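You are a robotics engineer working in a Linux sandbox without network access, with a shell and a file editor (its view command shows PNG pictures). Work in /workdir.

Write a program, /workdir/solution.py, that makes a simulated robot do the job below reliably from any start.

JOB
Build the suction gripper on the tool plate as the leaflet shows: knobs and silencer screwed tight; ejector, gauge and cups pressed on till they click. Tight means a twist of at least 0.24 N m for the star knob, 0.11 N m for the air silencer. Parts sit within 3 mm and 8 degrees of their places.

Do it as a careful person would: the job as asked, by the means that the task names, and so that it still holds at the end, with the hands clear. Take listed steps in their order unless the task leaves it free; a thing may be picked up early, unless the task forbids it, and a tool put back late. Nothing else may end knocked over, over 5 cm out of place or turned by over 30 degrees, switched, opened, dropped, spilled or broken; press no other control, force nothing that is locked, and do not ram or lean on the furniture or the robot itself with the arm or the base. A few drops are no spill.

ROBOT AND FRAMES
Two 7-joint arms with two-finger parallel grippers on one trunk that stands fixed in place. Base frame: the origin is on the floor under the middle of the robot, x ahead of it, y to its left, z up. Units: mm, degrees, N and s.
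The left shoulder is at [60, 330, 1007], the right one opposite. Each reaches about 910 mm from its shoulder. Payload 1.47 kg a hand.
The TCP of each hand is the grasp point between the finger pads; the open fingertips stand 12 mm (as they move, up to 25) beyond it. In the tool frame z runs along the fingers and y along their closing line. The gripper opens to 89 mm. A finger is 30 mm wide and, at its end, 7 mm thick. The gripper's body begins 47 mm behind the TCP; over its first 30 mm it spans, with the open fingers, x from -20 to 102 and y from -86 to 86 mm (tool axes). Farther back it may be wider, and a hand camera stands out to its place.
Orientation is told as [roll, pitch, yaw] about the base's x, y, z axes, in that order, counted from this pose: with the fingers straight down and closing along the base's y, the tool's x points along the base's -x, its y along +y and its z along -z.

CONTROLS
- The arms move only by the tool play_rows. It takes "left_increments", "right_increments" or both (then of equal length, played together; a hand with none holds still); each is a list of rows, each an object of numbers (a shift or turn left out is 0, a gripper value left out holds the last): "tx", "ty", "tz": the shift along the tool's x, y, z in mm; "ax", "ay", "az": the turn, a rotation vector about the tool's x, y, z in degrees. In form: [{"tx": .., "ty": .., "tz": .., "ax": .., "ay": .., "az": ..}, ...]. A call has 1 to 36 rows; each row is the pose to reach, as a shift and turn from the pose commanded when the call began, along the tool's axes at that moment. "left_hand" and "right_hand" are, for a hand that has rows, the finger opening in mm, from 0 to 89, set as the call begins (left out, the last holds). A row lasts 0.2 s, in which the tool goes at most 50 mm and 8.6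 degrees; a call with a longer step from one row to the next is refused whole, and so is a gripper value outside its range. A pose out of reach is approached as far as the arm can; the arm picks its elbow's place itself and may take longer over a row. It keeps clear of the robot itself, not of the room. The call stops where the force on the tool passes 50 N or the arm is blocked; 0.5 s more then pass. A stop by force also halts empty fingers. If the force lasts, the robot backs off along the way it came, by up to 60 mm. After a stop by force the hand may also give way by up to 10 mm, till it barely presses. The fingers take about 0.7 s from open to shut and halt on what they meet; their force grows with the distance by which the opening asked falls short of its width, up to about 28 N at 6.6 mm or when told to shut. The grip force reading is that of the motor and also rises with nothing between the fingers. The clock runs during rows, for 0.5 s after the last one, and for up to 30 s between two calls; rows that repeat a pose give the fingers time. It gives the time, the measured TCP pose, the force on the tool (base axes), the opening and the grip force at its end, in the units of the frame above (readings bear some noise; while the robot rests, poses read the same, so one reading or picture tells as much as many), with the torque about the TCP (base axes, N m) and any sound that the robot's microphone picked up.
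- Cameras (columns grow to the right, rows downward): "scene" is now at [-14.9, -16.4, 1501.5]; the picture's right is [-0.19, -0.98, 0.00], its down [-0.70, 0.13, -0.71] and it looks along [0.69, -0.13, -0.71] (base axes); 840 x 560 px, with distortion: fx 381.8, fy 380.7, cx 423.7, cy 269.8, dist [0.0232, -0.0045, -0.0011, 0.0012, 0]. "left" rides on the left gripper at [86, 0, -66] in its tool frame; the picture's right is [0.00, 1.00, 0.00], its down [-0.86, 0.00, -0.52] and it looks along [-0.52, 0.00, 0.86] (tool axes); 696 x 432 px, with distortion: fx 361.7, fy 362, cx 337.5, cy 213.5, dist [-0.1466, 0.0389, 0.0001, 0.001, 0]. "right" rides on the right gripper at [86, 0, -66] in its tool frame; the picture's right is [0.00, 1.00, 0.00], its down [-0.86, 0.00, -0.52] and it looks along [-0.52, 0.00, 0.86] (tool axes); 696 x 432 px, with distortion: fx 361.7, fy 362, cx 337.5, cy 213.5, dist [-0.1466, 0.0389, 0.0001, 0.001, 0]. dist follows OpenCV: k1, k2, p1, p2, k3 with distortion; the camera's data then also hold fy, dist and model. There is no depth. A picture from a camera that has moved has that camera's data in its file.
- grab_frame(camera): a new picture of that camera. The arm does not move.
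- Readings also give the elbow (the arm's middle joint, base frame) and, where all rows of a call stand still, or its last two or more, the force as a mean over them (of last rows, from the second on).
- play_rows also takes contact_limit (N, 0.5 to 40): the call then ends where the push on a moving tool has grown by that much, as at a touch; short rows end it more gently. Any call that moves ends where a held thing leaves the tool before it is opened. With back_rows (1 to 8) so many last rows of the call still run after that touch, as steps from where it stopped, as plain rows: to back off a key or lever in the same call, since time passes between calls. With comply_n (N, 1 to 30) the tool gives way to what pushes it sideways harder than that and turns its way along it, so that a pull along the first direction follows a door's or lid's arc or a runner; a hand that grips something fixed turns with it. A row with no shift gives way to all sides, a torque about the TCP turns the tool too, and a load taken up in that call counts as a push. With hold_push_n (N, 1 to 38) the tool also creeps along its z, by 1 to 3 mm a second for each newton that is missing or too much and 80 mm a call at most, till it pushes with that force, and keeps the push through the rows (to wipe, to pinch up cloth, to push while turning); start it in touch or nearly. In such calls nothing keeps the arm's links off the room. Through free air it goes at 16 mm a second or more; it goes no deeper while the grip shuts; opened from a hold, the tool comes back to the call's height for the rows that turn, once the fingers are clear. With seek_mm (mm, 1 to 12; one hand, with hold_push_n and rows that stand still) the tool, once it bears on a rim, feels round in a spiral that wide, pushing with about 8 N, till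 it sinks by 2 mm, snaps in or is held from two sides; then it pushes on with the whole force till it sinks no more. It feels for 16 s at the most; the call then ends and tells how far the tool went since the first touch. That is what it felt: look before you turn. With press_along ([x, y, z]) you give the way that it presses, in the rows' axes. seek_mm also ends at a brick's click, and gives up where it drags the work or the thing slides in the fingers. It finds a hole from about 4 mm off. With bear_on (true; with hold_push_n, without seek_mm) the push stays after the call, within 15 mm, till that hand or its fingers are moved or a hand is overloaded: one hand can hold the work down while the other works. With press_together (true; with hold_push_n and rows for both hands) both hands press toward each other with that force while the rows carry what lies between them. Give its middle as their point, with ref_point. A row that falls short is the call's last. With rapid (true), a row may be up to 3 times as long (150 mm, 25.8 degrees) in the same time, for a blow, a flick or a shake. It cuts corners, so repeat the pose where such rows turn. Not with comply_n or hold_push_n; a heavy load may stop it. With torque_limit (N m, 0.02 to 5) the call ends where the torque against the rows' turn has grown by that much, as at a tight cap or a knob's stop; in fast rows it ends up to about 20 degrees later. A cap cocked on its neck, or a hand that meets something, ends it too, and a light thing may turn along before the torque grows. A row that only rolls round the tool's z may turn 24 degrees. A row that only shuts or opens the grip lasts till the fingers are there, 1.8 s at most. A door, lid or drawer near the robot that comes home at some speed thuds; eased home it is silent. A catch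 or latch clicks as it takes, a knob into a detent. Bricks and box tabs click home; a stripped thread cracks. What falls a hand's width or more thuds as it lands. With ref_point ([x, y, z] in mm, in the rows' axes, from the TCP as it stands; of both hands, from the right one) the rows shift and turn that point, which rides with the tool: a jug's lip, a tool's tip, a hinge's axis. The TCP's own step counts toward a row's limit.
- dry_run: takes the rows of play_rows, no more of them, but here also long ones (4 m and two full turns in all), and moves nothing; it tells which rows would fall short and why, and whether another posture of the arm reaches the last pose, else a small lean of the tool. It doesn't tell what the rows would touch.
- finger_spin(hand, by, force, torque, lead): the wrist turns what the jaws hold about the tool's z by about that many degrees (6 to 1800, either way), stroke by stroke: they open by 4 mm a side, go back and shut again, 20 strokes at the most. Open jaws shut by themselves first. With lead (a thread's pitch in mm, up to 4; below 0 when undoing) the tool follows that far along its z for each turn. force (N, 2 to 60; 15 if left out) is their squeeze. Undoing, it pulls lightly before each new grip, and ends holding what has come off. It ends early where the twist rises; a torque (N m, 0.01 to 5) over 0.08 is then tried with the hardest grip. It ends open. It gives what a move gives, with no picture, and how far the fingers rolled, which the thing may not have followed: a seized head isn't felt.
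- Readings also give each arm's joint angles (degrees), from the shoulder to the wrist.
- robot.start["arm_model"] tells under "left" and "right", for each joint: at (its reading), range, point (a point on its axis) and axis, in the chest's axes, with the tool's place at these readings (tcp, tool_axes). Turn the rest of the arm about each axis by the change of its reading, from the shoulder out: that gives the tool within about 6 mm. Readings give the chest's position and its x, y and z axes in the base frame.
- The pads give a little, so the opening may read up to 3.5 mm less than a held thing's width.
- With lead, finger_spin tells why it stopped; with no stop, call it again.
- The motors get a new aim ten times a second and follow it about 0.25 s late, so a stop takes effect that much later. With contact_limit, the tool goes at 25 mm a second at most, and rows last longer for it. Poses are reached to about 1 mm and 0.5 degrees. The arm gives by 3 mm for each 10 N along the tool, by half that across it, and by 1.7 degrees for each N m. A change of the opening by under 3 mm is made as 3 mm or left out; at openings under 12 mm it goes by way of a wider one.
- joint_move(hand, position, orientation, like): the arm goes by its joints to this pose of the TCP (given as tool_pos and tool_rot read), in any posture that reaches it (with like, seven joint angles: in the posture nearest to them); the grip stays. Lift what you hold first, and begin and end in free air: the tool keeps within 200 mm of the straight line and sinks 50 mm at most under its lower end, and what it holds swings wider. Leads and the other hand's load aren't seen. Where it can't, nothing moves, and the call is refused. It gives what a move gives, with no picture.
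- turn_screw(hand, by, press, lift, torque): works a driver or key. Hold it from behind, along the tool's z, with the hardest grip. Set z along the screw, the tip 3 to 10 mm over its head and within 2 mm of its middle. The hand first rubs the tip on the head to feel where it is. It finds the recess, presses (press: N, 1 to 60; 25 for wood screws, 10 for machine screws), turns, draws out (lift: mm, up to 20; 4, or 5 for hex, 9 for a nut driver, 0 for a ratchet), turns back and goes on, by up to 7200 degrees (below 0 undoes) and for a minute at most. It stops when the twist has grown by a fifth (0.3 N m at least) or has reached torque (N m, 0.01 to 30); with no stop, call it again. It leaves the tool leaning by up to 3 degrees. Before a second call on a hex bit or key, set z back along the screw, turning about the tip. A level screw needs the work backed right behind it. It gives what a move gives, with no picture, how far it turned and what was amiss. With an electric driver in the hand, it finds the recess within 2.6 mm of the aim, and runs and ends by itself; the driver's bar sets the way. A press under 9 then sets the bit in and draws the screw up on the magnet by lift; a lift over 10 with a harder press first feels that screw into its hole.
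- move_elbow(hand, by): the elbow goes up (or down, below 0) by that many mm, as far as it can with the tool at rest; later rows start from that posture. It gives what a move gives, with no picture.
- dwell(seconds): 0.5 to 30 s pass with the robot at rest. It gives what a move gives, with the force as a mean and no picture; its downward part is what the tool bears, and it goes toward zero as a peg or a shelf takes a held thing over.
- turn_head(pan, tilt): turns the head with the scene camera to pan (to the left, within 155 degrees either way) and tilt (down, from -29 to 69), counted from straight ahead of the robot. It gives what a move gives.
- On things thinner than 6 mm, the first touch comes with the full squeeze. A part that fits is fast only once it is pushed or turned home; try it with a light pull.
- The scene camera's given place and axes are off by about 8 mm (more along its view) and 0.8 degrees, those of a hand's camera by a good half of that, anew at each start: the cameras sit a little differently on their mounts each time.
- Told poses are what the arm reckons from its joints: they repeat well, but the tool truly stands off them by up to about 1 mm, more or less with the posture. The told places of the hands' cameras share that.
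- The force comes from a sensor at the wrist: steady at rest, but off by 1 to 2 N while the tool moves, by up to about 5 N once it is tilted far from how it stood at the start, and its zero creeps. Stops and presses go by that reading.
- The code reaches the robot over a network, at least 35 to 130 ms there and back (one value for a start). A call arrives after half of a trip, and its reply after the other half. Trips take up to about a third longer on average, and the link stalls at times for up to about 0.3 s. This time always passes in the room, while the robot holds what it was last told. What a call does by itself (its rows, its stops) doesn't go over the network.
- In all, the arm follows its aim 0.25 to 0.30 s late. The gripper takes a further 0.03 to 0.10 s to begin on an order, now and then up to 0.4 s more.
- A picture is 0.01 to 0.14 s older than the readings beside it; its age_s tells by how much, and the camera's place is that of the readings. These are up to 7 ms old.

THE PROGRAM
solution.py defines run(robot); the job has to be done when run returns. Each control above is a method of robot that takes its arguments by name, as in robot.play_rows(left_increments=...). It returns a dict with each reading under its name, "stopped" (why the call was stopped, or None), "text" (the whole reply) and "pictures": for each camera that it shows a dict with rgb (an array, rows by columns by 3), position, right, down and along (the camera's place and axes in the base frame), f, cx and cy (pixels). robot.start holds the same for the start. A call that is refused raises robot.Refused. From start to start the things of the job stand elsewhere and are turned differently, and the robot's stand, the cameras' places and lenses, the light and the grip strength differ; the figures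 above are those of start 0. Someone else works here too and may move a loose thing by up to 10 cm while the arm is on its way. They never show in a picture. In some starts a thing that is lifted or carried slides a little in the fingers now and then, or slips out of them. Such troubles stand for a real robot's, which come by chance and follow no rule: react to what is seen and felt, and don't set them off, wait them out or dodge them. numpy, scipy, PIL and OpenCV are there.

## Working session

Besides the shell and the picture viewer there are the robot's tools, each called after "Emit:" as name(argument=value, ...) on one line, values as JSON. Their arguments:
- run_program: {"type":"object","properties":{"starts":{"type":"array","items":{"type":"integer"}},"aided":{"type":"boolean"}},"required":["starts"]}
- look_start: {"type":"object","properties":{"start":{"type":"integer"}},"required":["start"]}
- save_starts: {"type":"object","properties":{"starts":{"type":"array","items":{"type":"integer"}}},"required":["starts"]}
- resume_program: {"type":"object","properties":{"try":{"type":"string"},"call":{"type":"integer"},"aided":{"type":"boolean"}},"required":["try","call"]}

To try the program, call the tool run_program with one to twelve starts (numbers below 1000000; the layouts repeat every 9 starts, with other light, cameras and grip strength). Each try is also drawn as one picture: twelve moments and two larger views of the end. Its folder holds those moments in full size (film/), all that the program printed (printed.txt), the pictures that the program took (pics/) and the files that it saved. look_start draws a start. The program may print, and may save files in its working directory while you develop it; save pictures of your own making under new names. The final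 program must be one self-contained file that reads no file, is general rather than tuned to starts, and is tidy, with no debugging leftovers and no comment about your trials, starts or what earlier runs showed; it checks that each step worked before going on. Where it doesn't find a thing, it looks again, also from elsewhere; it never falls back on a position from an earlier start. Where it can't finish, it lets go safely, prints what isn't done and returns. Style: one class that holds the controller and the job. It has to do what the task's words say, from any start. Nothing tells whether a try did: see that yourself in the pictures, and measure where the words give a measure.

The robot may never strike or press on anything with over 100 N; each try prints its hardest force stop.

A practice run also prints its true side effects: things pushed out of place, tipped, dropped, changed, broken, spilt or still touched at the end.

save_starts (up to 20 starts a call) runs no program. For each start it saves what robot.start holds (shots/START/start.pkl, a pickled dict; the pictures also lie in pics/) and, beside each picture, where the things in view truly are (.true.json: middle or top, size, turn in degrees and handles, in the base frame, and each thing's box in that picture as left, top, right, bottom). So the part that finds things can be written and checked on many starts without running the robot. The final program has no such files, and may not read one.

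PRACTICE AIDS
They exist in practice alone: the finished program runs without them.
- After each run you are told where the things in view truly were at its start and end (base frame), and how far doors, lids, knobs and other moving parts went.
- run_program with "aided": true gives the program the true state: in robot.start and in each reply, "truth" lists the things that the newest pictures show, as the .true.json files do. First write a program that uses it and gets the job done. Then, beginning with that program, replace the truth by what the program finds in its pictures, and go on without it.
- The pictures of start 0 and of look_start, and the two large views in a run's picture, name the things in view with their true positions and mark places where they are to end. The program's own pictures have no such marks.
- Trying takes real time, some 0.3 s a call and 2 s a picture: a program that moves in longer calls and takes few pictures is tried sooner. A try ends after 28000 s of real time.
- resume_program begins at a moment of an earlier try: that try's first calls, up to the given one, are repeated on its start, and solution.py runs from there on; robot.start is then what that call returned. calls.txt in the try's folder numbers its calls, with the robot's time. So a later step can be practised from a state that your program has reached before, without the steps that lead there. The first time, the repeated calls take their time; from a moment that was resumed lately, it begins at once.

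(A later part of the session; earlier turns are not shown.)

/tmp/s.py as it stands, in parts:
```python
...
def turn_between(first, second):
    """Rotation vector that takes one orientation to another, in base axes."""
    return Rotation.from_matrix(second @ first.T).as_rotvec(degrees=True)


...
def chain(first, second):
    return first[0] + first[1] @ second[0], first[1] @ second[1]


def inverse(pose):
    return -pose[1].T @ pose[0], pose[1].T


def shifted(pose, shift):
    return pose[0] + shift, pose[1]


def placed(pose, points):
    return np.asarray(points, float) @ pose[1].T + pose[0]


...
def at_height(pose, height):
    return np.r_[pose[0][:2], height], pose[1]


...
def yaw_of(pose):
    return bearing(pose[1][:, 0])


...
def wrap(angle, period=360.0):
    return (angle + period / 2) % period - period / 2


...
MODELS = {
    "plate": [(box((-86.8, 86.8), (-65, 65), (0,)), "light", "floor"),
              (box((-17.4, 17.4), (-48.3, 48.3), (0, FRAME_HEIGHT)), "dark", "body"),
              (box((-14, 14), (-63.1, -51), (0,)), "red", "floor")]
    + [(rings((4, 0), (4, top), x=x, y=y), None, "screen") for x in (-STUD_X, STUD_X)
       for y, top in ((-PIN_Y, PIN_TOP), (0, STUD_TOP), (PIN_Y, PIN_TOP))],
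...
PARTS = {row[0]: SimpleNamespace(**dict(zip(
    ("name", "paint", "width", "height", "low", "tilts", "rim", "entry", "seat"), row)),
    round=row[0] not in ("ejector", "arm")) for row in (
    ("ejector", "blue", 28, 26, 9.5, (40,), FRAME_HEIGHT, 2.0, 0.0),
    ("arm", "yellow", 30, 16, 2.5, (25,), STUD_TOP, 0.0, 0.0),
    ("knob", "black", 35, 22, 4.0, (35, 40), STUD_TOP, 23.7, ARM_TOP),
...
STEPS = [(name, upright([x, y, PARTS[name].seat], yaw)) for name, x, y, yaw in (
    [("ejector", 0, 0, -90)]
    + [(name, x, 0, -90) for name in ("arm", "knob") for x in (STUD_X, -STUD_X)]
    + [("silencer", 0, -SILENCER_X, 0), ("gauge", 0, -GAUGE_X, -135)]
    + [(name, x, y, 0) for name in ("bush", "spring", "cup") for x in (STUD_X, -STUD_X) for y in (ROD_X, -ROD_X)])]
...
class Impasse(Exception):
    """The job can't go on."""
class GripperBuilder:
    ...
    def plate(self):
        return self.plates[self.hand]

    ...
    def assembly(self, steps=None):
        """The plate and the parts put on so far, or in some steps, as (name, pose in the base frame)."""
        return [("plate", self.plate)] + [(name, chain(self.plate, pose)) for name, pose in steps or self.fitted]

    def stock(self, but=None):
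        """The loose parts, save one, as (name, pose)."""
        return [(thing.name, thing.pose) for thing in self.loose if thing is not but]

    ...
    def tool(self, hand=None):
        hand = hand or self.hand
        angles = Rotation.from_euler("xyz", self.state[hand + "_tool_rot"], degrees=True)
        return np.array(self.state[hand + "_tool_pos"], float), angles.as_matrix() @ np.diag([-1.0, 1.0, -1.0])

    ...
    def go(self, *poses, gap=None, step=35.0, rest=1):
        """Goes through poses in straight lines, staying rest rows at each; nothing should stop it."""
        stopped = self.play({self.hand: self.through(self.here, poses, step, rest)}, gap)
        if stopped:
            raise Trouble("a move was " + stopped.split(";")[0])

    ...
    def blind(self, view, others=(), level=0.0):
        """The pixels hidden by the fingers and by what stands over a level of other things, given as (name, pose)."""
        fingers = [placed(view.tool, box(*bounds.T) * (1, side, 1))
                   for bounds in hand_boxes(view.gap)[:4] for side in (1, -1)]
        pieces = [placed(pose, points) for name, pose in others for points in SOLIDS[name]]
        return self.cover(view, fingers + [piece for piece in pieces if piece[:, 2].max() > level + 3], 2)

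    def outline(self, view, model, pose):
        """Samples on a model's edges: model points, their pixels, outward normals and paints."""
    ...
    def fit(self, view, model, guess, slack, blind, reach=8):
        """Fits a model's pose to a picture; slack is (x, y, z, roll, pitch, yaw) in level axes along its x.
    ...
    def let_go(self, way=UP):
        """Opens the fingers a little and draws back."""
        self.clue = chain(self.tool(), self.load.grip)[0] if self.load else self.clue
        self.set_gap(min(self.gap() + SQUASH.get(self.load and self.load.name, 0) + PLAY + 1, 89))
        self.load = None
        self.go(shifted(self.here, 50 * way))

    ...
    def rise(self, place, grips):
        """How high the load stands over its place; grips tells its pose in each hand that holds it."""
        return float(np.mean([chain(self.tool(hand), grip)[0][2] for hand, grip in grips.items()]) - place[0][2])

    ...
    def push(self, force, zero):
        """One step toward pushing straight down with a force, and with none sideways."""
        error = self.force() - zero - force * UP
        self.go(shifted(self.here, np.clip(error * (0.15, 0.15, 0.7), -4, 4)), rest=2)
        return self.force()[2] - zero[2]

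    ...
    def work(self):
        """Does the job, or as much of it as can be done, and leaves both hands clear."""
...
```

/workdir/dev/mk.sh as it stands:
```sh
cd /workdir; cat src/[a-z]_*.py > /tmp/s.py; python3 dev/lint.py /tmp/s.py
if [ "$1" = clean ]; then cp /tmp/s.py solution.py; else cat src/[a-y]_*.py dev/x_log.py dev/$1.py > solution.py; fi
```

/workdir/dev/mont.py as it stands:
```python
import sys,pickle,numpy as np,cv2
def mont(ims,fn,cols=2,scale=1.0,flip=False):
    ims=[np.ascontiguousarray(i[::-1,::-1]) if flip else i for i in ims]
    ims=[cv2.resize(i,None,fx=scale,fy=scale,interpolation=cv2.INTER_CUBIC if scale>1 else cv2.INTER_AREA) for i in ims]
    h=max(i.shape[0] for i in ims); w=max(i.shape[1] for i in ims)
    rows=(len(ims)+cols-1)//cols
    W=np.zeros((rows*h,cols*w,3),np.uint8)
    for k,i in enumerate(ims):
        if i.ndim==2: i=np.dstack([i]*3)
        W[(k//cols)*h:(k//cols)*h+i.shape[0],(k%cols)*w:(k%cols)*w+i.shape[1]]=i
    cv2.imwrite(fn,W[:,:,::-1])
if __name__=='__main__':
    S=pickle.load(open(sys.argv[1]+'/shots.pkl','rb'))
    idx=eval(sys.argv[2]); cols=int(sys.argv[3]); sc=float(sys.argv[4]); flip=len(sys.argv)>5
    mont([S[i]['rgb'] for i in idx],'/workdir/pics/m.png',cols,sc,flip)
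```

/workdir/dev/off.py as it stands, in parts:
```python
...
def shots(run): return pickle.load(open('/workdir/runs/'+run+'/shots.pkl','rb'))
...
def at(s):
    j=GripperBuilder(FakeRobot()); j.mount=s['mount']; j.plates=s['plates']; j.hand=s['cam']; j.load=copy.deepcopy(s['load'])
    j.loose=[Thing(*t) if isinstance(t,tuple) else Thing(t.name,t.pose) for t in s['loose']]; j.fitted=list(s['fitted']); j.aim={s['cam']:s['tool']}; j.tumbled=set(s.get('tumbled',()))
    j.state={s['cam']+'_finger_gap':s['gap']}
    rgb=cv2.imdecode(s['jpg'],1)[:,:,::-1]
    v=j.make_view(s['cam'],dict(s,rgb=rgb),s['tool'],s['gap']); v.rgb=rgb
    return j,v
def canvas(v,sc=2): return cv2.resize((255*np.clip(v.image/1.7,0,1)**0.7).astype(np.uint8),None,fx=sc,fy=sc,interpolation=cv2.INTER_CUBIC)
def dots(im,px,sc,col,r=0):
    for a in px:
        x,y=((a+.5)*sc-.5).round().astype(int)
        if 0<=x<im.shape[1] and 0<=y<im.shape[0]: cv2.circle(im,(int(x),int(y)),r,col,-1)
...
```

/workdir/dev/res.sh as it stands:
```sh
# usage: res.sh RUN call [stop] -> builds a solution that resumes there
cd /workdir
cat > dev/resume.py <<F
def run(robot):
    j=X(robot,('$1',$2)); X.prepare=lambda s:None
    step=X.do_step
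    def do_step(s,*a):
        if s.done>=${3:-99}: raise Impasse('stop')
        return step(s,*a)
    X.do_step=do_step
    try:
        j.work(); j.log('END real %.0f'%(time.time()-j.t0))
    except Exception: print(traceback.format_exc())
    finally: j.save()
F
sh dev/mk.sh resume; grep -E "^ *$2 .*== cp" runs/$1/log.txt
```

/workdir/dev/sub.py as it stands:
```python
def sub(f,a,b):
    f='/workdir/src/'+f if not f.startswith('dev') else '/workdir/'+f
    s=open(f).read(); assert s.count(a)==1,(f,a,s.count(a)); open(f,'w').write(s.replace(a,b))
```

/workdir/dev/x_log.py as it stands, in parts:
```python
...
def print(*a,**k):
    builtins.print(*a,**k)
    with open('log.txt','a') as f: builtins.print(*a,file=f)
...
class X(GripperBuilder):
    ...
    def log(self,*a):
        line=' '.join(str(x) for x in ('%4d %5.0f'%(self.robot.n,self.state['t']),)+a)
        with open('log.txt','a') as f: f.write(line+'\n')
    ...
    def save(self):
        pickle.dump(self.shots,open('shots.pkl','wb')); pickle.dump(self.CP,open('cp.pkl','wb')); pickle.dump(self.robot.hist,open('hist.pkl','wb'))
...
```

View /workdir/pics/m.png

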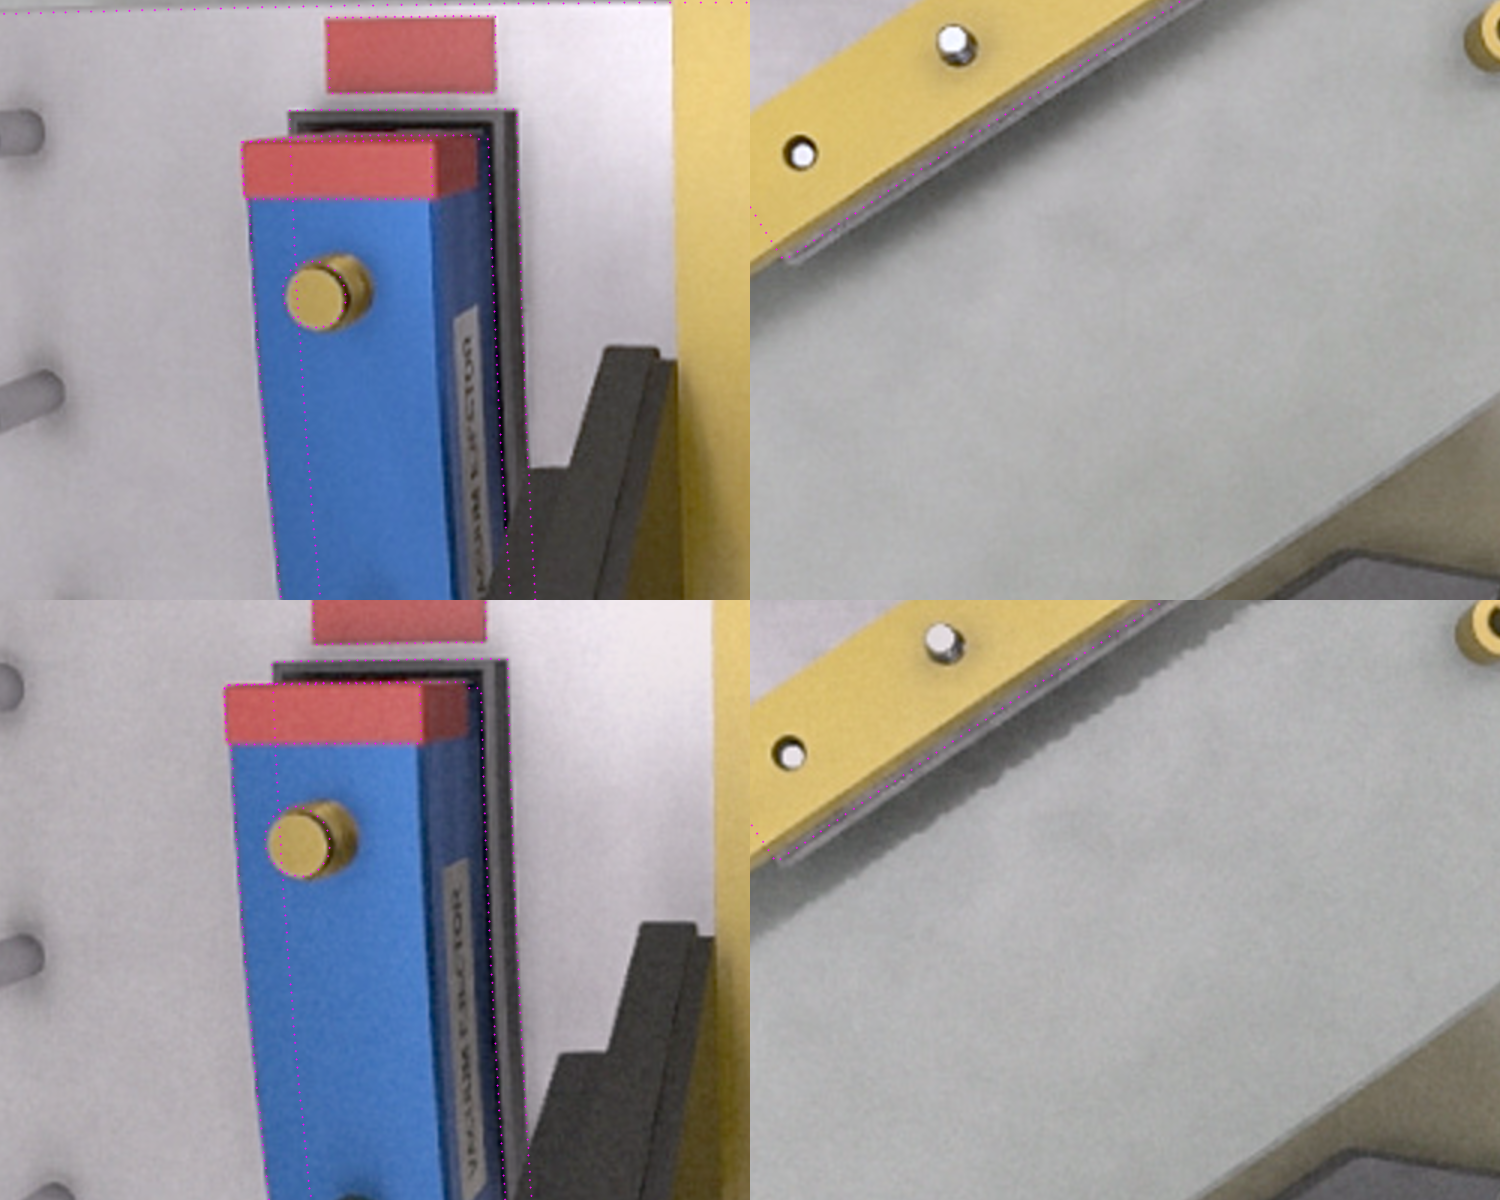

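```bash
cd /workdir; cat > dev/e1.py <<'E'
def run(robot):
    j=X(robot,('042_start106',46)); X.prepare=lambda s:None
    def st(s,tag,place,grips): s.log(tag,s.tool()[0],turn_between(s.t00[1],s.tool()[1]),'F',s.force(),'T',s.state['left_wrist_torque'],'rise %.1f'%s.rise(place,grips),s.sounds)
    def press_home(s,part,place,grips,zero):
        s.fs=[]; s.pg=(place,grips); s.t00=s.here
        s.push(4,zero); s.push(4,zero); st(s,'start',place,grips)
        base=at_height(s.here,s.tool()[0][2]+1.2); s.go(base,rest=2); st(s,'up',place,grips)
        mid=np.zeros(3)
        for ax in np.eye(3)[:2]:
            w=[]
            for sg in (1,-1):
                for d in (1,2,3,4):
                    s.go(shifted(base,ax*sg*d),rest=2); st(s,'side %s %d'%(ax*sg,d),place,grips)
                    if abs((s.force()-zero)@ax)>4: break
                w.append(s.tool()[0]@ax); s.go(base,rest=2)
            s.log('walls',w); base=shifted(base,ax*(np.mean(w)-s.tool()[0]@ax)); s.go(base,rest=2)
        force=0
        while force<30 and not s.clicked:
            force=s.push(force+5,zero); st(s,'p',place,grips)
        for _ in range(8): s.push(0,zero); st(s,'r',place,grips)
        raise Impasse('stop')
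    X.press_home=press_home; X.recover=lambda s:s.let_go()
    try:
        j.work()
    except Exception: print(traceback.format_exc())
    finally: j.save()
E
sh dev/mk.sh e1
```

```text
unused globals ['PIN_TOP', '_', 'lobe', 'skeleton']
```

Emit:
resume_program(try="042_start106", call=46)

```text
start 106: the program ran to its end; ended at 144 s after 64 calls; force stops 0; side effects: none; picture: runs/044_start106/film.png
truly, at the start (base frame, mm): cup arm middle [719.0, 122.0, 778.0], turned 18.0 degrees; guide bush middle [638.0, -168.0, 748.0], turned 74.0 degrees; coil spring middle [725.0, -136.0, 753.0], turned 92.0 degrees; guide bush middle [570.0, -157.0, 748.0], turned 74.0 degrees; coil spring middle [602.0, -255.0, 753.0], turned 76.0 degrees; cup arm middle [696.0, 241.0, 778.0], turned 2.0 degrees; guide bush middle [525.0, -281.0, 748.0], turned 100.0 degrees; coil spring middle [575.0, -205.0, 753.0], turned 118.0 degrees; guide bush middle [561.0, -352.0, 748.0], turned 80.0 degrees; coil spring middle [568.0, -310.0, 753.0], turned 59.0 degrees; star knob middle [598.0, 329.0, 751.0], turned 74.0 degrees; suction cup middle [705.0, -203.0, 760.0], turned 91.0 degrees; suction cup middle [687.0, -273.0, 760.0], turned 80.0 degrees; star knob middle [584.0, 390.0, 751.0], turned 106.0 degrees; suction cup middle [773.0, -221.0, 760.0], turned 92.0 degrees; suction cup middle [701.0, -368.0, 760.0], turned 116.0 degrees
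truly, at the end (base frame, mm): cup arm middle [719.0, 122.0, 778.0], turned 18.0 degrees; guide bush middle [638.0, -168.0, 748.0], turned 74.0 degrees; coil spring middle [725.0, -136.0, 753.0], turned 92.0 degrees; guide bush middle [570.0, -157.0, 748.0], turned 74.0 degrees; coil spring middle [602.0, -255.0, 753.0], turned 76.0 degrees; cup arm middle [696.0, 241.0, 778.0], turned 2.0 degrees; guide bush middle [525.0, -281.0, 748.0], turned 100.0 degrees; coil spring middle [575.0, -205.0, 753.0], turned 118.0 degrees; guide bush middle [561.0, -352.0, 748.0], turned 80.0 degrees; coil spring middle [568.0, -310.0, 753.0], turned 59.0 degrees; star knob middle [598.0, 329.0, 751.0], turned 74.0 degrees; suction cup middle [705.0, -203.0, 760.0], turned 91.0 degrees; suction cup middle [687.0, -273.0, 760.0], turned 80.0 degrees; star knob middle [584.0, 390.0, 751.0], turned 106.0 degrees; suction cup middle [773.0, -221.0, 760.0], turned 92.0 degrees; suction cup middle [701.0, -368.0, 760.0], turned 116.0 degrees
Stopped: stop. Not put on: 1 x ejector, 2 x arm, 2 x knob, 1 x silencer, 1 x gauge, 4 x bush, 4 x spring, 4 x cup
```

```bash
cd /workdir; cat runs/044_start106/log.txt | cut -c1-150
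```

```text
  46    63 == cp 0 real 0 cpu 1
  46    63 STEP 0 ejector [0. 0. 0.]
  49    68   pick ejector (688.9 339.8 739.5 y-77 t0) left hd -77 tilt 40 room 29.1  #0
  60    81    load #2 [-1.1 -0.   0. ] bias -1.5 sup 0.87/215 gap 27.9 
  63    86    load #3 [ 0.  -0.1  0. ] bias -1.5 sup 0.83/216 gap 27.9 
  63    86    measure #3 [-0.9  1.7  0. ] 0.2  hd -90
  69    94      lower [ 0.2 -0.1  4. ] F [-0.2  0.1 -2.1] gap 27.9
  71    96 start [712.6 -13.5 823.5] [ 0.2  0.1 -0.3] F [ 0.  -0.6  1.9] T [-0.07, 0.11, -0.1] rise 1.5 []
  72    97 up [712.3 -13.5 824.9] [ 0.5  0.1 -0.2] F [ 0.4 -0.3 -2.1] T [-0.04, 0.04, -0.05] rise 2.9 []
  73    99 side [1. 0. 0.] 1 [712.9 -13.4 825.6] [ 0.5  0.2 -0.4] F [-1.2 -0.2 -2.2] T [0.01, 0.12, -0.14] rise 3.6 []
  74   100 side [1. 0. 0.] 2 [713.  -13.5 825.6] [ 0.5  0.2 -0.4] F [-2.5  0.6 -1.3] T [-0.02, 0.19, -0.22] rise 3.6 []
  75   101 side [1. 0. 0.] 3 [713.1 -13.7 825.5] [ 0.5  0.5 -0.5] F [-4.8  0.8 -0.6] T [0.07, 0.22, -0.09] rise 3.5 []
  77   103 side [-1. -0. -0.] 1 [712.  -13.4 826. ] [ 0.5 -0.2 -0.4] F [ 3.  -0.9 -2.3] T [-0.04, 0.0, -0.17] rise 4.0 []
  78   104 side [-1. -0. -0.] 2 [711.8 -13.3 826.1] [ 0.3 -0.3 -0.5] F [ 5.3 -1.7 -3. ] T [-0.12, -0.09, -0.23] rise 4.1 []
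  79   106 walls [np.float64(713.1), np.float64(711.8)]
  81   108 side [0. 1. 0.] 1 [712.2 -13.3 824.9] [ 0.3  0.1 -0.3] F [ 0.7 -2.3 -2.5] T [-0.09, 0.07, -0.08] rise 2.9 []
  82   109 side [0. 1. 0.] 2 [712.1 -13.2 825. ] [ 0.2 -0.  -0.3] F [ 1.2 -3.9 -2.2] T [-0.16, 0.04, -0.09] rise 3.0 []
  83   110 side [0. 1. 0.] 3 [712.1 -13.1 825.1] [-0.  -0.  -0.4] F [ 2.3 -5.4 -2.6] T [-0.2, 0.05, -0.14] rise 3.1 []
  85   113 side [-0. -1. -0.] 1 [712.8 -14.1 825.7] [ 0.5  0.1 -0.3] F [-0.2  0.2 -2.2] T [-0.02, 0.09, -0.1] rise 3.7 []
  86   114 side [-0. -1. -0.] 2 [712.9 -14.1 825.7] [ 0.5  0.2 -0.4] F [-0.3  1.9 -1.4] T [0.0, 0.11, -0.13] rise 3.7 []
  87   115 side [-0. -1. -0.] 3 [713.  -14.2 825.7] [ 0.6  0.2 -0.4] F [-1.   3.1 -1. ] T [0.04, 0.14, -0.18] rise 3.7 []
  88   116 side [-0. -1. -0.] 4 [713.  -14.2 825.8] [ 0.7  0.2 -0.4] F [-2.   4.8 -0.4] T [0.05, 0.15, -0.21] rise 3.8 []
  89   118 walls [np.float64(-13.1), np.float64(-14.2)]
  91   120 p [712.6 -13.7 823.5] [ 0.3 -0.  -0.3] F [-0.5 -0.3  1.6] T [-0.14, 0.05, -0.11] rise 1.5 []
  92   121 p [712.7 -13.7 823.5] [ 0.2 -0.  -0.4] F [-1.7  0.7  5.1] T [-0.11, 0.16, -0.2] rise 1.5 []
  93   122 p [712.7 -13.7 823.4] [ 0.2 -0.1 -0.5] F [-2.   1.1  9.6] T [-0.05, 0.24, -0.24] rise 1.4 []
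  94   124 p [712.7 -13.7 823.4] [ 0.1 -0.2 -0.4] F [-4.4  2.5 13.3] T [-0.05, 0.25, -0.22] rise 1.4 []
  95   125 p [712.6 -13.6 823.3] [-0.1 -0.4 -0.3] F [-4.1  1.5 17.4] T [-0.05, 0.26, -0.19] rise 1.3 []
  96   126 p [712.6 -13.6 823.3] [-0.2 -0.5 -0.2] F [-6.8  2.8 21.4] T [-0.05, 0.25, -0.14] rise 1.3 []
  97   127 p [712.5 -13.6 823.3] [-0.3 -0.5 -0.3] F [-5.6  1.5 25.2] T [0.0, 0.39, -0.18] rise 1.3 []
  98   128 p [712.5 -13.5 823.2] [-0.4 -0.5 -0.3] F [-5.4  1.6 28.4] T [0.01, 0.43, -0.18] rise 1.3 []
  99   129 r [712.5 -13.5 823.3] [-0.4 -0.6 -0.3] F [-0.8 -0.8 23.7] T [-0.05, 0.36, -0.22] rise 1.4 []
 100   131 r [712.4 -13.5 823.3] [-0.4 -0.6 -0.2] F [ 1.8 -2.2 18.6] T [-0.13, 0.26, -0.18] rise 1.4 []
 101   132 r [712.1 -13.3 823.3] [-0.5 -0.7  0.1] F [ 3.7 -3.1 13.8] T [-0.11, 0.21, -0.04] rise 1.4 []
 102   133 r [711.8 -13.1 823.2] [-0.4 -0.6 -0. ] F [ 3.6 -2.7  9.7] T [-0.09, 0.14, -0.09] rise 1.3 []
 103   134 r [711.5 -13.1 823.3] [-0.3 -0.7 -0.1] F [ 6.7 -4.2  4.2] T [-0.18, 0.02, -0.21] rise 1.3 []
 104   135 r [711.6 -13.1 823.3] [-0.3 -0.6 -0.2] F [ 6.7 -3.4  0.1] T [-0.23, -0.05, -0.23] rise 1.3 []
 105   137 r [711.6 -13.1 823.3] [-0.2 -0.5 -0.2] F [ 5.6 -3.4 -1.8] T [-0.22, -0.09, -0.2] rise 1.3 []
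 106   138 r [711.7 -13.4 823.5] [-0.  -0.4 -0.1] F [ 2.9 -0.3 -0.7] T [-0.14, -0.07, -0.11] rise 1.5 []
Stopped: stop. Not put on: 1 x ejector, 2 x arm, 2 x knob, 1 x silencer, 1 x gauge, 4 x bush, 4 x spring, 4 x cup
```

```bash
cd /workdir/dev; python3 -c "
from sub import sub
sub('a_head.py','28, 26, 9.5, (40,)','28, 26, 12.5, (40,)')"; cd ..; sh dev/res.sh 042_start106 46 1; grep -h "heard: snap" runs/04[2]_*/log.txt runs/03[3468]_*/log.txt | awk '$2<200' | sed 's/.*\] \[//; s/\].*//' | awk '{print $3}' | sort -n | tr '\n' ' '; grep -h "load #" runs/04[2]_*/log.txt runs/03[468]_*/log.txt | grep "gap 2[78]\." | sed 's/.*bias //' | awk '{print $1}' | sort -n | uniq -c | tr '\n' ' '
```

```text
unused globals ['PIN_TOP', '_', 'lobe', 'skeleton']
  46    63 == cp 0 real 80 cpu 7
820.7 821. 821. 821.1 821.3 821.3 821.3 821.4 821.5 821.5 821.6 821.6 821.6 821.7 821.7 821.8 821.9 821.9 821.9 821.9 821.9 821.9 821.9 822. 822. 822.1 822.1 822.1 822.1 822.1 822.2 822.2 822.3 822.3 822.3 822.5 822.5 822.5 822.5 822.6 822.6 822.7 822.7 822.7 822.7 822.8 822.9 823. 823.1 823.2 823.3 823.3 823.5 823.7 823.7 823.8 823.9 824.2 826.1      32 -1.5      10 -1.4       4 -1.3      12 -1.2       4 -1.1       8 -1.0       6 -0.9       8 -0.8       4 -0.7       5 -0.6       4 -0.5       2 -0.2       2 0.1 
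```

Emit:
resume_program(try="042_start106", call=46)

```text
start 106: the program ran to its end; ended at 119 s after 42 calls; force stops 0; side effects: none; picture: runs/045_start106/film.png
truly, at the start (base frame, mm): cup arm middle [719.0, 122.0, 778.0], turned 18.0 degrees; guide bush middle [638.0, -168.0, 748.0], turned 74.0 degrees; coil spring middle [725.0, -136.0, 753.0], turned 92.0 degrees; guide bush middle [570.0, -157.0, 748.0], turned 74.0 degrees; coil spring middle [602.0, -255.0, 753.0], turned 76.0 degrees; cup arm middle [696.0, 241.0, 778.0], turned 2.0 degrees; guide bush middle [525.0, -281.0, 748.0], turned 100.0 degrees; coil spring middle [575.0, -205.0, 753.0], turned 118.0 degrees; guide bush middle [561.0, -352.0, 748.0], turned 80.0 degrees; coil spring middle [568.0, -310.0, 753.0], turned 59.0 degrees; star knob middle [598.0, 329.0, 751.0], turned 74.0 degrees; suction cup middle [705.0, -203.0, 760.0], turned 91.0 degrees; suction cup middle [687.0, -273.0, 760.0], turned 80.0 degrees; star knob middle [584.0, 390.0, 751.0], turned 106.0 degrees; suction cup middle [773.0, -221.0, 760.0], turned 92.0 degrees; suction cup middle [701.0, -368.0, 760.0], turned 116.0 degrees
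truly, at the end (base frame, mm): cup arm middle [719.0, 122.0, 778.0], turned 18.0 degrees; guide bush middle [638.0, -168.0, 748.0], turned 74.0 degrees; coil spring middle [725.0, -136.0, 753.0], turned 92.0 degrees; guide bush middle [570.0, -157.0, 748.0], turned 74.0 degrees; coil spring middle [602.0, -255.0, 753.0], turned 76.0 degrees; cup arm middle [696.0, 241.0, 778.0], turned 2.0 degrees; guide bush middle [525.0, -281.0, 748.0], turned 100.0 degrees; coil spring middle [575.0, -205.0, 753.0], turned 118.0 degrees; guide bush middle [561.0, -352.0, 748.0], turned 80.0 degrees; coil spring middle [568.0, -310.0, 753.0], turned 59.0 degrees; star knob middle [598.0, 329.0, 751.0], turned 74.0 degrees; suction cup middle [705.0, -203.0, 760.0], turned 91.0 degrees; suction cup middle [687.0, -273.0, 760.0], turned 80.0 degrees; star knob middle [584.0, 390.0, 751.0], turned 106.0 degrees; suction cup middle [773.0, -221.0, 760.0], turned 92.0 degrees; suction cup middle [701.0, -368.0, 760.0], turned 116.0 degrees
Stopped: stop. Not put on: 2 x arm, 2 x knob, 1 x silencer, 1 x gauge, 4 x bush, 4 x spring, 4 x cup
```

```bash
cd /workdir; cat runs/045_start106/log.txt | cut -c1-150
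```

```text
  46    63 == cp 0 real 0 cpu 1
  46    63 STEP 0 ejector [0. 0. 0.]
  49    68   pick ejector (688.8 339.8 739.5 y-77 t0) left hd -77 tilt 40 room 30.3  #0
  58    79    load #2 [-1.1  0.   0. ] bias -1.5 sup 0.87/216 gap 27.9 
  61    84    load #3 [ 0.  -0.1  0. ] bias -1.5 sup 0.81/216 gap 27.9 
  61    84    measure #3 [-1.   1.6  0. ] 0.1  hd -90
  65    90      lower [ 0.2 -0.1  1.4] F [ 0.1 -0.1 -0.3] gap 27.9
  72    98    ! ['heard: snap'] [712.1 -13.5 825.1] by push push
  82   110    press 6/1.3 10/1.3 14/1.2 18/1.1 21/1.1 25/0.8 28/-0.1 rise -0.1
Stopped: stop. Not put on: 2 x arm, 2 x knob, 1 x silencer, 1 x gauge, 4 x bush, 4 x spring, 4 x cup
  88   119 END real 57
```

```bash
cd /workdir/dev; cat > t75.py <<'E'
from off import *
import glob
from multiprocessing import Pool
def one(r):
    S=shots(r); out=[]
    for i,s in enumerate(S):
        if s['by']!='bring': continue
        j,v=at(s); k=len(j.fitted); k=2 if j.load.name=='arm' else k
        place=chain(j.plate,STEPS[k][1])
        model = [(placed(chain(inverse(place), pose), points), paint, role) for name, pose in j.assembly() if name == "plate" or not PARTS[name].round for points, paint, role in MODELS[name]]
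        others = [(name, pose) for name, pose in j.assembly()[1:] if PARTS[name].round] + j.stock()+[(j.load.name, chain(v.tool, j.load.grip))]
        b=j.blind(v,others,j.plate[0][2]); row=[]
        for reach,sl in ((3,(1.5,1.5,1,0,0,.5)),(8,(3,3,2,0,0,1)),(12,(3,3,2,0,0,1)),(16,(3,3,2,0,0,1))):
            f=j.fit(v,model,place,sl,b,reach); row.append(np.r_[f.pose[0]-place[0],wrap(yaw_of(f.pose)-yaw_of(place)),f.support,f.closeness,f.seen])
        out.append((r,i,k,np.array(row),j.load.bias))
    return out
if __name__=='__main__':
    R=[r.split('/')[-1] for r in sorted(glob.glob('/workdir/runs/042_*')+glob.glob('/workdir/runs/03[3468]_*'))]
    with Pool(2) as P: O=sum(P.map(one,R),[])
    pickle.dump(O,open('/tmp/meas.pkl','wb'))
E
time python3 t75.py; cat > t76.py <<'E'
from off import *
O=pickle.load(open('/tmp/meas.pkl','rb'))
for k in range(19):
    o=[x for x in O if x[2]==k]
    if not o: continue
    B=np.array([x[3][np.argmax(x[3][:,5])] for x in o])
    print(k,STEPS[k][0],len(o),'mean',B[:,:4].mean(0).round(1),'sd',B[:,:4].std(0).round(1),'max',np.abs(B[:,:4]).max(0).round(1),'z',B[:,2].min().round(1),B[:,2].max().round(1),'sup min %.2f'%B[:,4].min(),'seen',B[:,6].min())
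print()
for r,i,k,a,b in O:
    m=np.argmax(a[:,5]); d=np.linalg.norm(a[m,:2]-a[0,:2])
    if d>0.7: print(r[4:],i,k,m,a[0,[0,1,2,4,5]].round(2),a[m,[0,1,2,4,5]].round(2),int(a[m,6]))
print([sum(np.linalg.norm(a[np.argmax(a[:,5]),:2]-a[c,:2])>0.7 for r,i,k,a,b in O) for c in range(4)],len(O))
E
python3 t76.py
```

```text
0 ejector 62 mean [-0.2  0.1  0.2  0. ] sd [0.4 0.5 0.5 0.1] max [1.4 1.7 1.8 0.2] z -0.5 1.8 sup min 0.90 seen 133.0
2 arm 119 mean [ 0.2 -0.3 -0.6  0.1] sd [0.5 0.4 0.5 0.1] max [2.4 1.5 1.8 0.5] z -1.8 1.1 sup min 0.78 seen 298.0
3 knob 60 mean [ 0.  -0.  -0.1  0. ] sd [0.5 1.3 0.7 0.3] max [1.3 5.4 3.  0.6] z -3.0 1.6 sup min 0.95 seen 179.0
4 knob 59 mean [-0.  -0.   0.1  0. ] sd [0.3 0.4 0.5 0.1] max [1.1 1.5 1.3 0.3] z -1.3 1.3 sup min 0.76 seen 541.0
5 silencer 59 mean [ 0.  -0.   0.1  0.1] sd [0.4 0.6 0.5 0.2] max [1.1 2.1 1.7 0.3] z -1.7 1.4 sup min 0.76 seen 335.0
6 gauge 58 mean [0.  0.1 0.1 0. ] sd [0.3 0.4 0.4 0.2] max [0.9 1.  1.3 0.4] z -1.2 1.3 sup min 0.72 seen 280.0
7 bush 58 mean [-0.   0.2  0.  -0. ] sd [0.5 0.5 0.8 0.2] max [1.5 1.5 2.1 0.4] z -2.0 2.1 sup min 0.79 seen 70.0
8 bush 58 mean [0.1 0.  0.2 0.1] sd [0.4 0.4 0.7 0.2] max [1.  1.2 3.7 0.4] z -0.9 3.7 sup min 0.90 seen 99.0
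9 bush 58 mean [ 0.1  0.1 -0.1 -0. ] sd [0.6 0.4 1.  0.1] max [2.2 1.1 2.4 0.3] z -1.9 2.4 sup min 0.91 seen 147.0
10 bush 58 mean [ 0.1 -0.3  0.3  0. ] sd [0.4 0.3 0.6 0.2] max [1.1 1.2 2.1 0.4] z -1.1 2.1 sup min 0.82 seen 260.0
11 spring 58 mean [-0.   0.5 -0.2 -0. ] sd [0.5 0.9 0.6 0.2] max [1.3 2.9 2.1 0.5] z -2.1 1.8 sup min 0.81 seen 71.0
12 spring 58 mean [ 0.1 -0.1  0.1  0.1] sd [0.4 0.9 0.7 0.2] max [1.2 5.9 3.5 0.4] z -1.0 3.5 sup min 0.92 seen 88.0
13 spring 58 mean [ 0.1  0.3  0.2 -0. ] sd [0.6 0.4 0.9 0.1] max [1.3 1.5 2.5 0.3] z -1.2 2.5 sup min 0.90 seen 149.0
14 spring 57 mean [ 0.1 -0.3  0.3  0. ] sd [0.4 0.4 0.6 0.1] max [0.9 1.2 2.4 0.3] z -1.3 2.4 sup min 0.83 seen 257.0
15 cup 57 mean [-0. -0. -0. -0.] sd [0.4 0.7 0.3 0.1] max [1.1 2.7 0.8 0.4] z -0.7 0.8 sup min 0.00 seen 3.0
16 cup 57 mean [ 0.1 -0.   0.1  0. ] sd [0.4 0.2 0.6 0.1] max [1.  1.  3.2 0.3] z -0.8 3.2 sup min 0.95 seen 68.0
17 cup 57 mean [ 0.1  0.2 -0.   0. ] sd [0.4 0.5 0.9 0.1] max [1.1 1.6 2.3 0.3] z -2.2 2.3 sup min 0.91 seen 90.0
18 cup 56 mean [ 0.2 -0.3  0.2  0. ] sd [0.3 0.5 0.6 0.1] max [1.2 1.8 2.1 0.3] z -0.7 2.1 sup min 0.78 seen 201.0

start50 74 11 3 [ 0.51 -0.11  0.1   0.89  0.83] [ 0.65  1.23 -2.07  0.92  0.87] 77
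start58 87 15 3 [-0.43 -0.07  0.16  0.72  0.7 ] [-0.47 -1.41  0.35  0.81  0.8 ] 31
start59 71 11 1 [-0.11  0.4   0.08  0.95  0.92] [-0.12  2.57 -0.09  0.98  0.95] 83
start63 39 3 2 [-0.82 -0.28  0.59  0.85  0.75] [-0.83 -2.59  0.45  1.    0.88] 199
start63 71 11 1 [0.59 0.29 0.08 0.89 0.83] [ 0.69  2.11 -0.42  0.96  0.92] 81
start68 92 15 2 [-0.75  0.26  0.11  0.78  0.76] [-0.51  2.69 -0.14  0.81  0.81] 16
start70 72 11 1 [ 0.66  0.01 -0.29  0.94  0.89] [ 0.65  1.96 -1.12  0.97  0.93] 87
start79 68 11 1 [ 0.34 -0.23 -0.05  0.9   0.87] [ 0.38  1.9  -0.12  0.95  0.93] 81
start79 84 15 2 [ 0.14 -0.08 -0.09  0.79  0.75] [-0.1  -1.81 -0.18  0.8   0.76] 30
start80 90 15 3 [ 0.69 -0.5  -0.44  0.81  0.78] [ 0.74 -2.29 -0.66  0.87  0.85] 23
start82 79 11 2 [-0.19  0.88  0.09  0.94  0.89] [-0.17  2.94 -0.23  0.94  0.9 ] 89
start89 39 3 1 [-0.2  -0.25  0.71  0.81  0.69] [-0.2  -3.1   0.2   0.97  0.84] 198
start89 71 11 2 [ 0.97 -0.54 -0.29  0.92  0.86] [ 0.94  1.78 -0.22  0.98  0.94] 81
start90 84 15 2 [ 0.11 -0.16 -0.08  0.89  0.86] [0.32 1.79 0.02 0.95 0.91] 20
start93 79 11 1 [-0.3   0.96 -0.2   0.88  0.83] [-0.27  2.85 -0.79  0.96  0.93] 83
start100 68 11 1 [-0.36  0.78  0.05  0.93  0.89] [-0.26  2.59 -0.35  0.92  0.89] 87
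start102 60 8 2 [ 0.01 -0.    0.26  1.    0.92] [ 0.02 -0.89  0.37  1.    0.92] 117
start104 94 15 2 [-0.11  0.01 -0.32  0.92  0.9 ] [-0.14 -1.66 -0.43  0.92  0.9 ] 26
start106 47 3 1 [ 0.99  0.98 -3.07  0.83  0.76] [ 1.01  4.91 -2.95  0.99  0.91] 245
start106 52 3 3 [ 1.17  1.   -3.18  0.84  0.77] [ 1.18  5.36 -3.03  1.    0.92] 232
start96 75 12 2 [0.24 0.31 0.19 0.99 0.96] [ 0.21 -5.95  0.11  0.99  0.96] 118
[np.int64(21), np.int64(27), np.int64(30), np.int64(34)] 1107
real	6m39.470s
user	12m15.389s
sys	0m1.506s
```

```bash
cd /workdir/dev; cat > t77.py <<'E'
from off import *
ims=[]
for r,i in (('038_start93',79),('038_start89',71),('042_start96',75),('038_start89',39)):
    j,v=at(shots(r)[i]); k=len(j.fitted); place=chain(j.plate,STEPS[k][1])
    model = [(placed(chain(inverse(place), pose), points), paint, role) for name, pose in j.assembly() if name == "plate" or not PARTS[name].round for points, paint, role in MODELS[name]]
    others = [(name, pose) for name, pose in j.assembly()[1:] if PARTS[name].round] + j.stock()+[(j.load.name, chain(v.tool, j.load.grip))]
    b=j.blind(v,others,j.plate[0][2]); im=canvas(v,2); im[cv2.resize(b.astype(np.uint8),None,fx=2,fy=2)>0]//=2
    for reach,sl,col in ((3,(1.5,1.5,1,0,0,.5),(255,0,255)),(12,(3,3,2,0,0,1),(0,0,255))):
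        f=j.fit(v,model,place,sl,b,reach)
        for sp,a,n,p in j.outline(v,model,f.pose): dots(im,a,2,col,1)
    ims.append(im[250:,200:1200] if k>3 else im[250:,:1000])
mont(ims,'/workdir/pics/m.png',2,0.8)
E
python3 t77.py; grep -A6 "STEP 11" ../runs/038_start93/log.txt ../runs/038_start89/log.txt -h | cut -c1-120;  grep -A12 "STEP 3" ../runs/038_start89/log.txt -h | cut -c1-120
```

```text
 723  1324 STEP 11 spring [70. 97. 37.]
 726  1327   pick spring (531.5 -235.2 740.0 y0 t0) right hd 10 tilt 40 room 33.2  #76
 737  1339    load #78 [0.  0.4 0. ] bias 0.0 sup 0.95/38 gap 16.3 
 740  1345    load #79 [0.  0.1 0. ] bias 0.0 sup 0.87/39 gap 16.3 
 740  1345    measure #79 [-0.3  1.   0. ] -0.2  hd 20
 744  1352      lower [0.6 0.4 0.1] F [-0.1 -0.6  4. ] gap 16.3
 746  1355 == cp 12 real 1269 cpu 34
--
 672  1281 STEP 11 spring [70. 97. 37.]
 675  1285   pick spring (646.9 -327.3 739.5 y0 t0) right hd 0 tilt 40 room 26.7  #68
 684  1295    load #70 [-0.2 -0.4  0. ] bias 0.0 sup 0.89/35 gap 16.8 
 687  1301    load #71 [-0. -0.  0.] bias 0.0 sup 0.91/35 gap 16.8 
 687  1301    measure #71 [ 1.  -0.6  0. ] -0.2  hd 20
 693  1309      lower [ 0.4  0.1 36.4] F [-0.5  0.3 -0.1] gap 16.8
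 695  1312      lower [ 2.3  0.7 38.3] F [0.1 0.4 0.9] gap 16.8
 197   298 STEP 3 knob [70.  0. 16.]
 200   303   pick knob (579.0 397.8 739.5 y46 t0) left hd 7 tilt 40 room 50.2  #36
 201   303    route: tried 8 dry 1 strain 1.6 0.2s [ 44  25 -66 141 -61 -29  63] -> [  9  16 -21 147 -18 -24  17] 
 209   318    load #38 [ 0.5 -0.7  0. ] bias -1.5 sup 0.90/123 gap 34.0 
 212   325    load #39 [ 0. -0.  0.] bias -1.5 sup 0.84/123 gap 34.0 
 212   325    measure #39 [-0.2 -0.2  0. ] -0.1  hd 13
 218   332      lower [-0.2 -2.7  7.5] F [ 1.2 -1.4 -0.6] gap 34.0
 320   591    screw 28 0.01 0.02 0.03 -0.01 -0.00 0.03 | -0.02 -0.05 -0.00 0.11 0.16 0.32 0.43 0.36 0.49 0.67
 322   594 == cp 4 real 570 cpu 23
 322   594 STEP 4 knob [-70.   0.  16.]
 325   599   pick knob (522.6 259.3 739.5 y-175 t0) left hd -7 tilt 35 room 93.0  #40
 335   610    load #42 [-0.3 -0.8  0. ] bias -0.7 sup 0.81/120 gap 34.4 
 338   615    load #43 [ 0.2 -0.1  0. ] bias -0.7 sup 0.82/120 gap 34.4 
```

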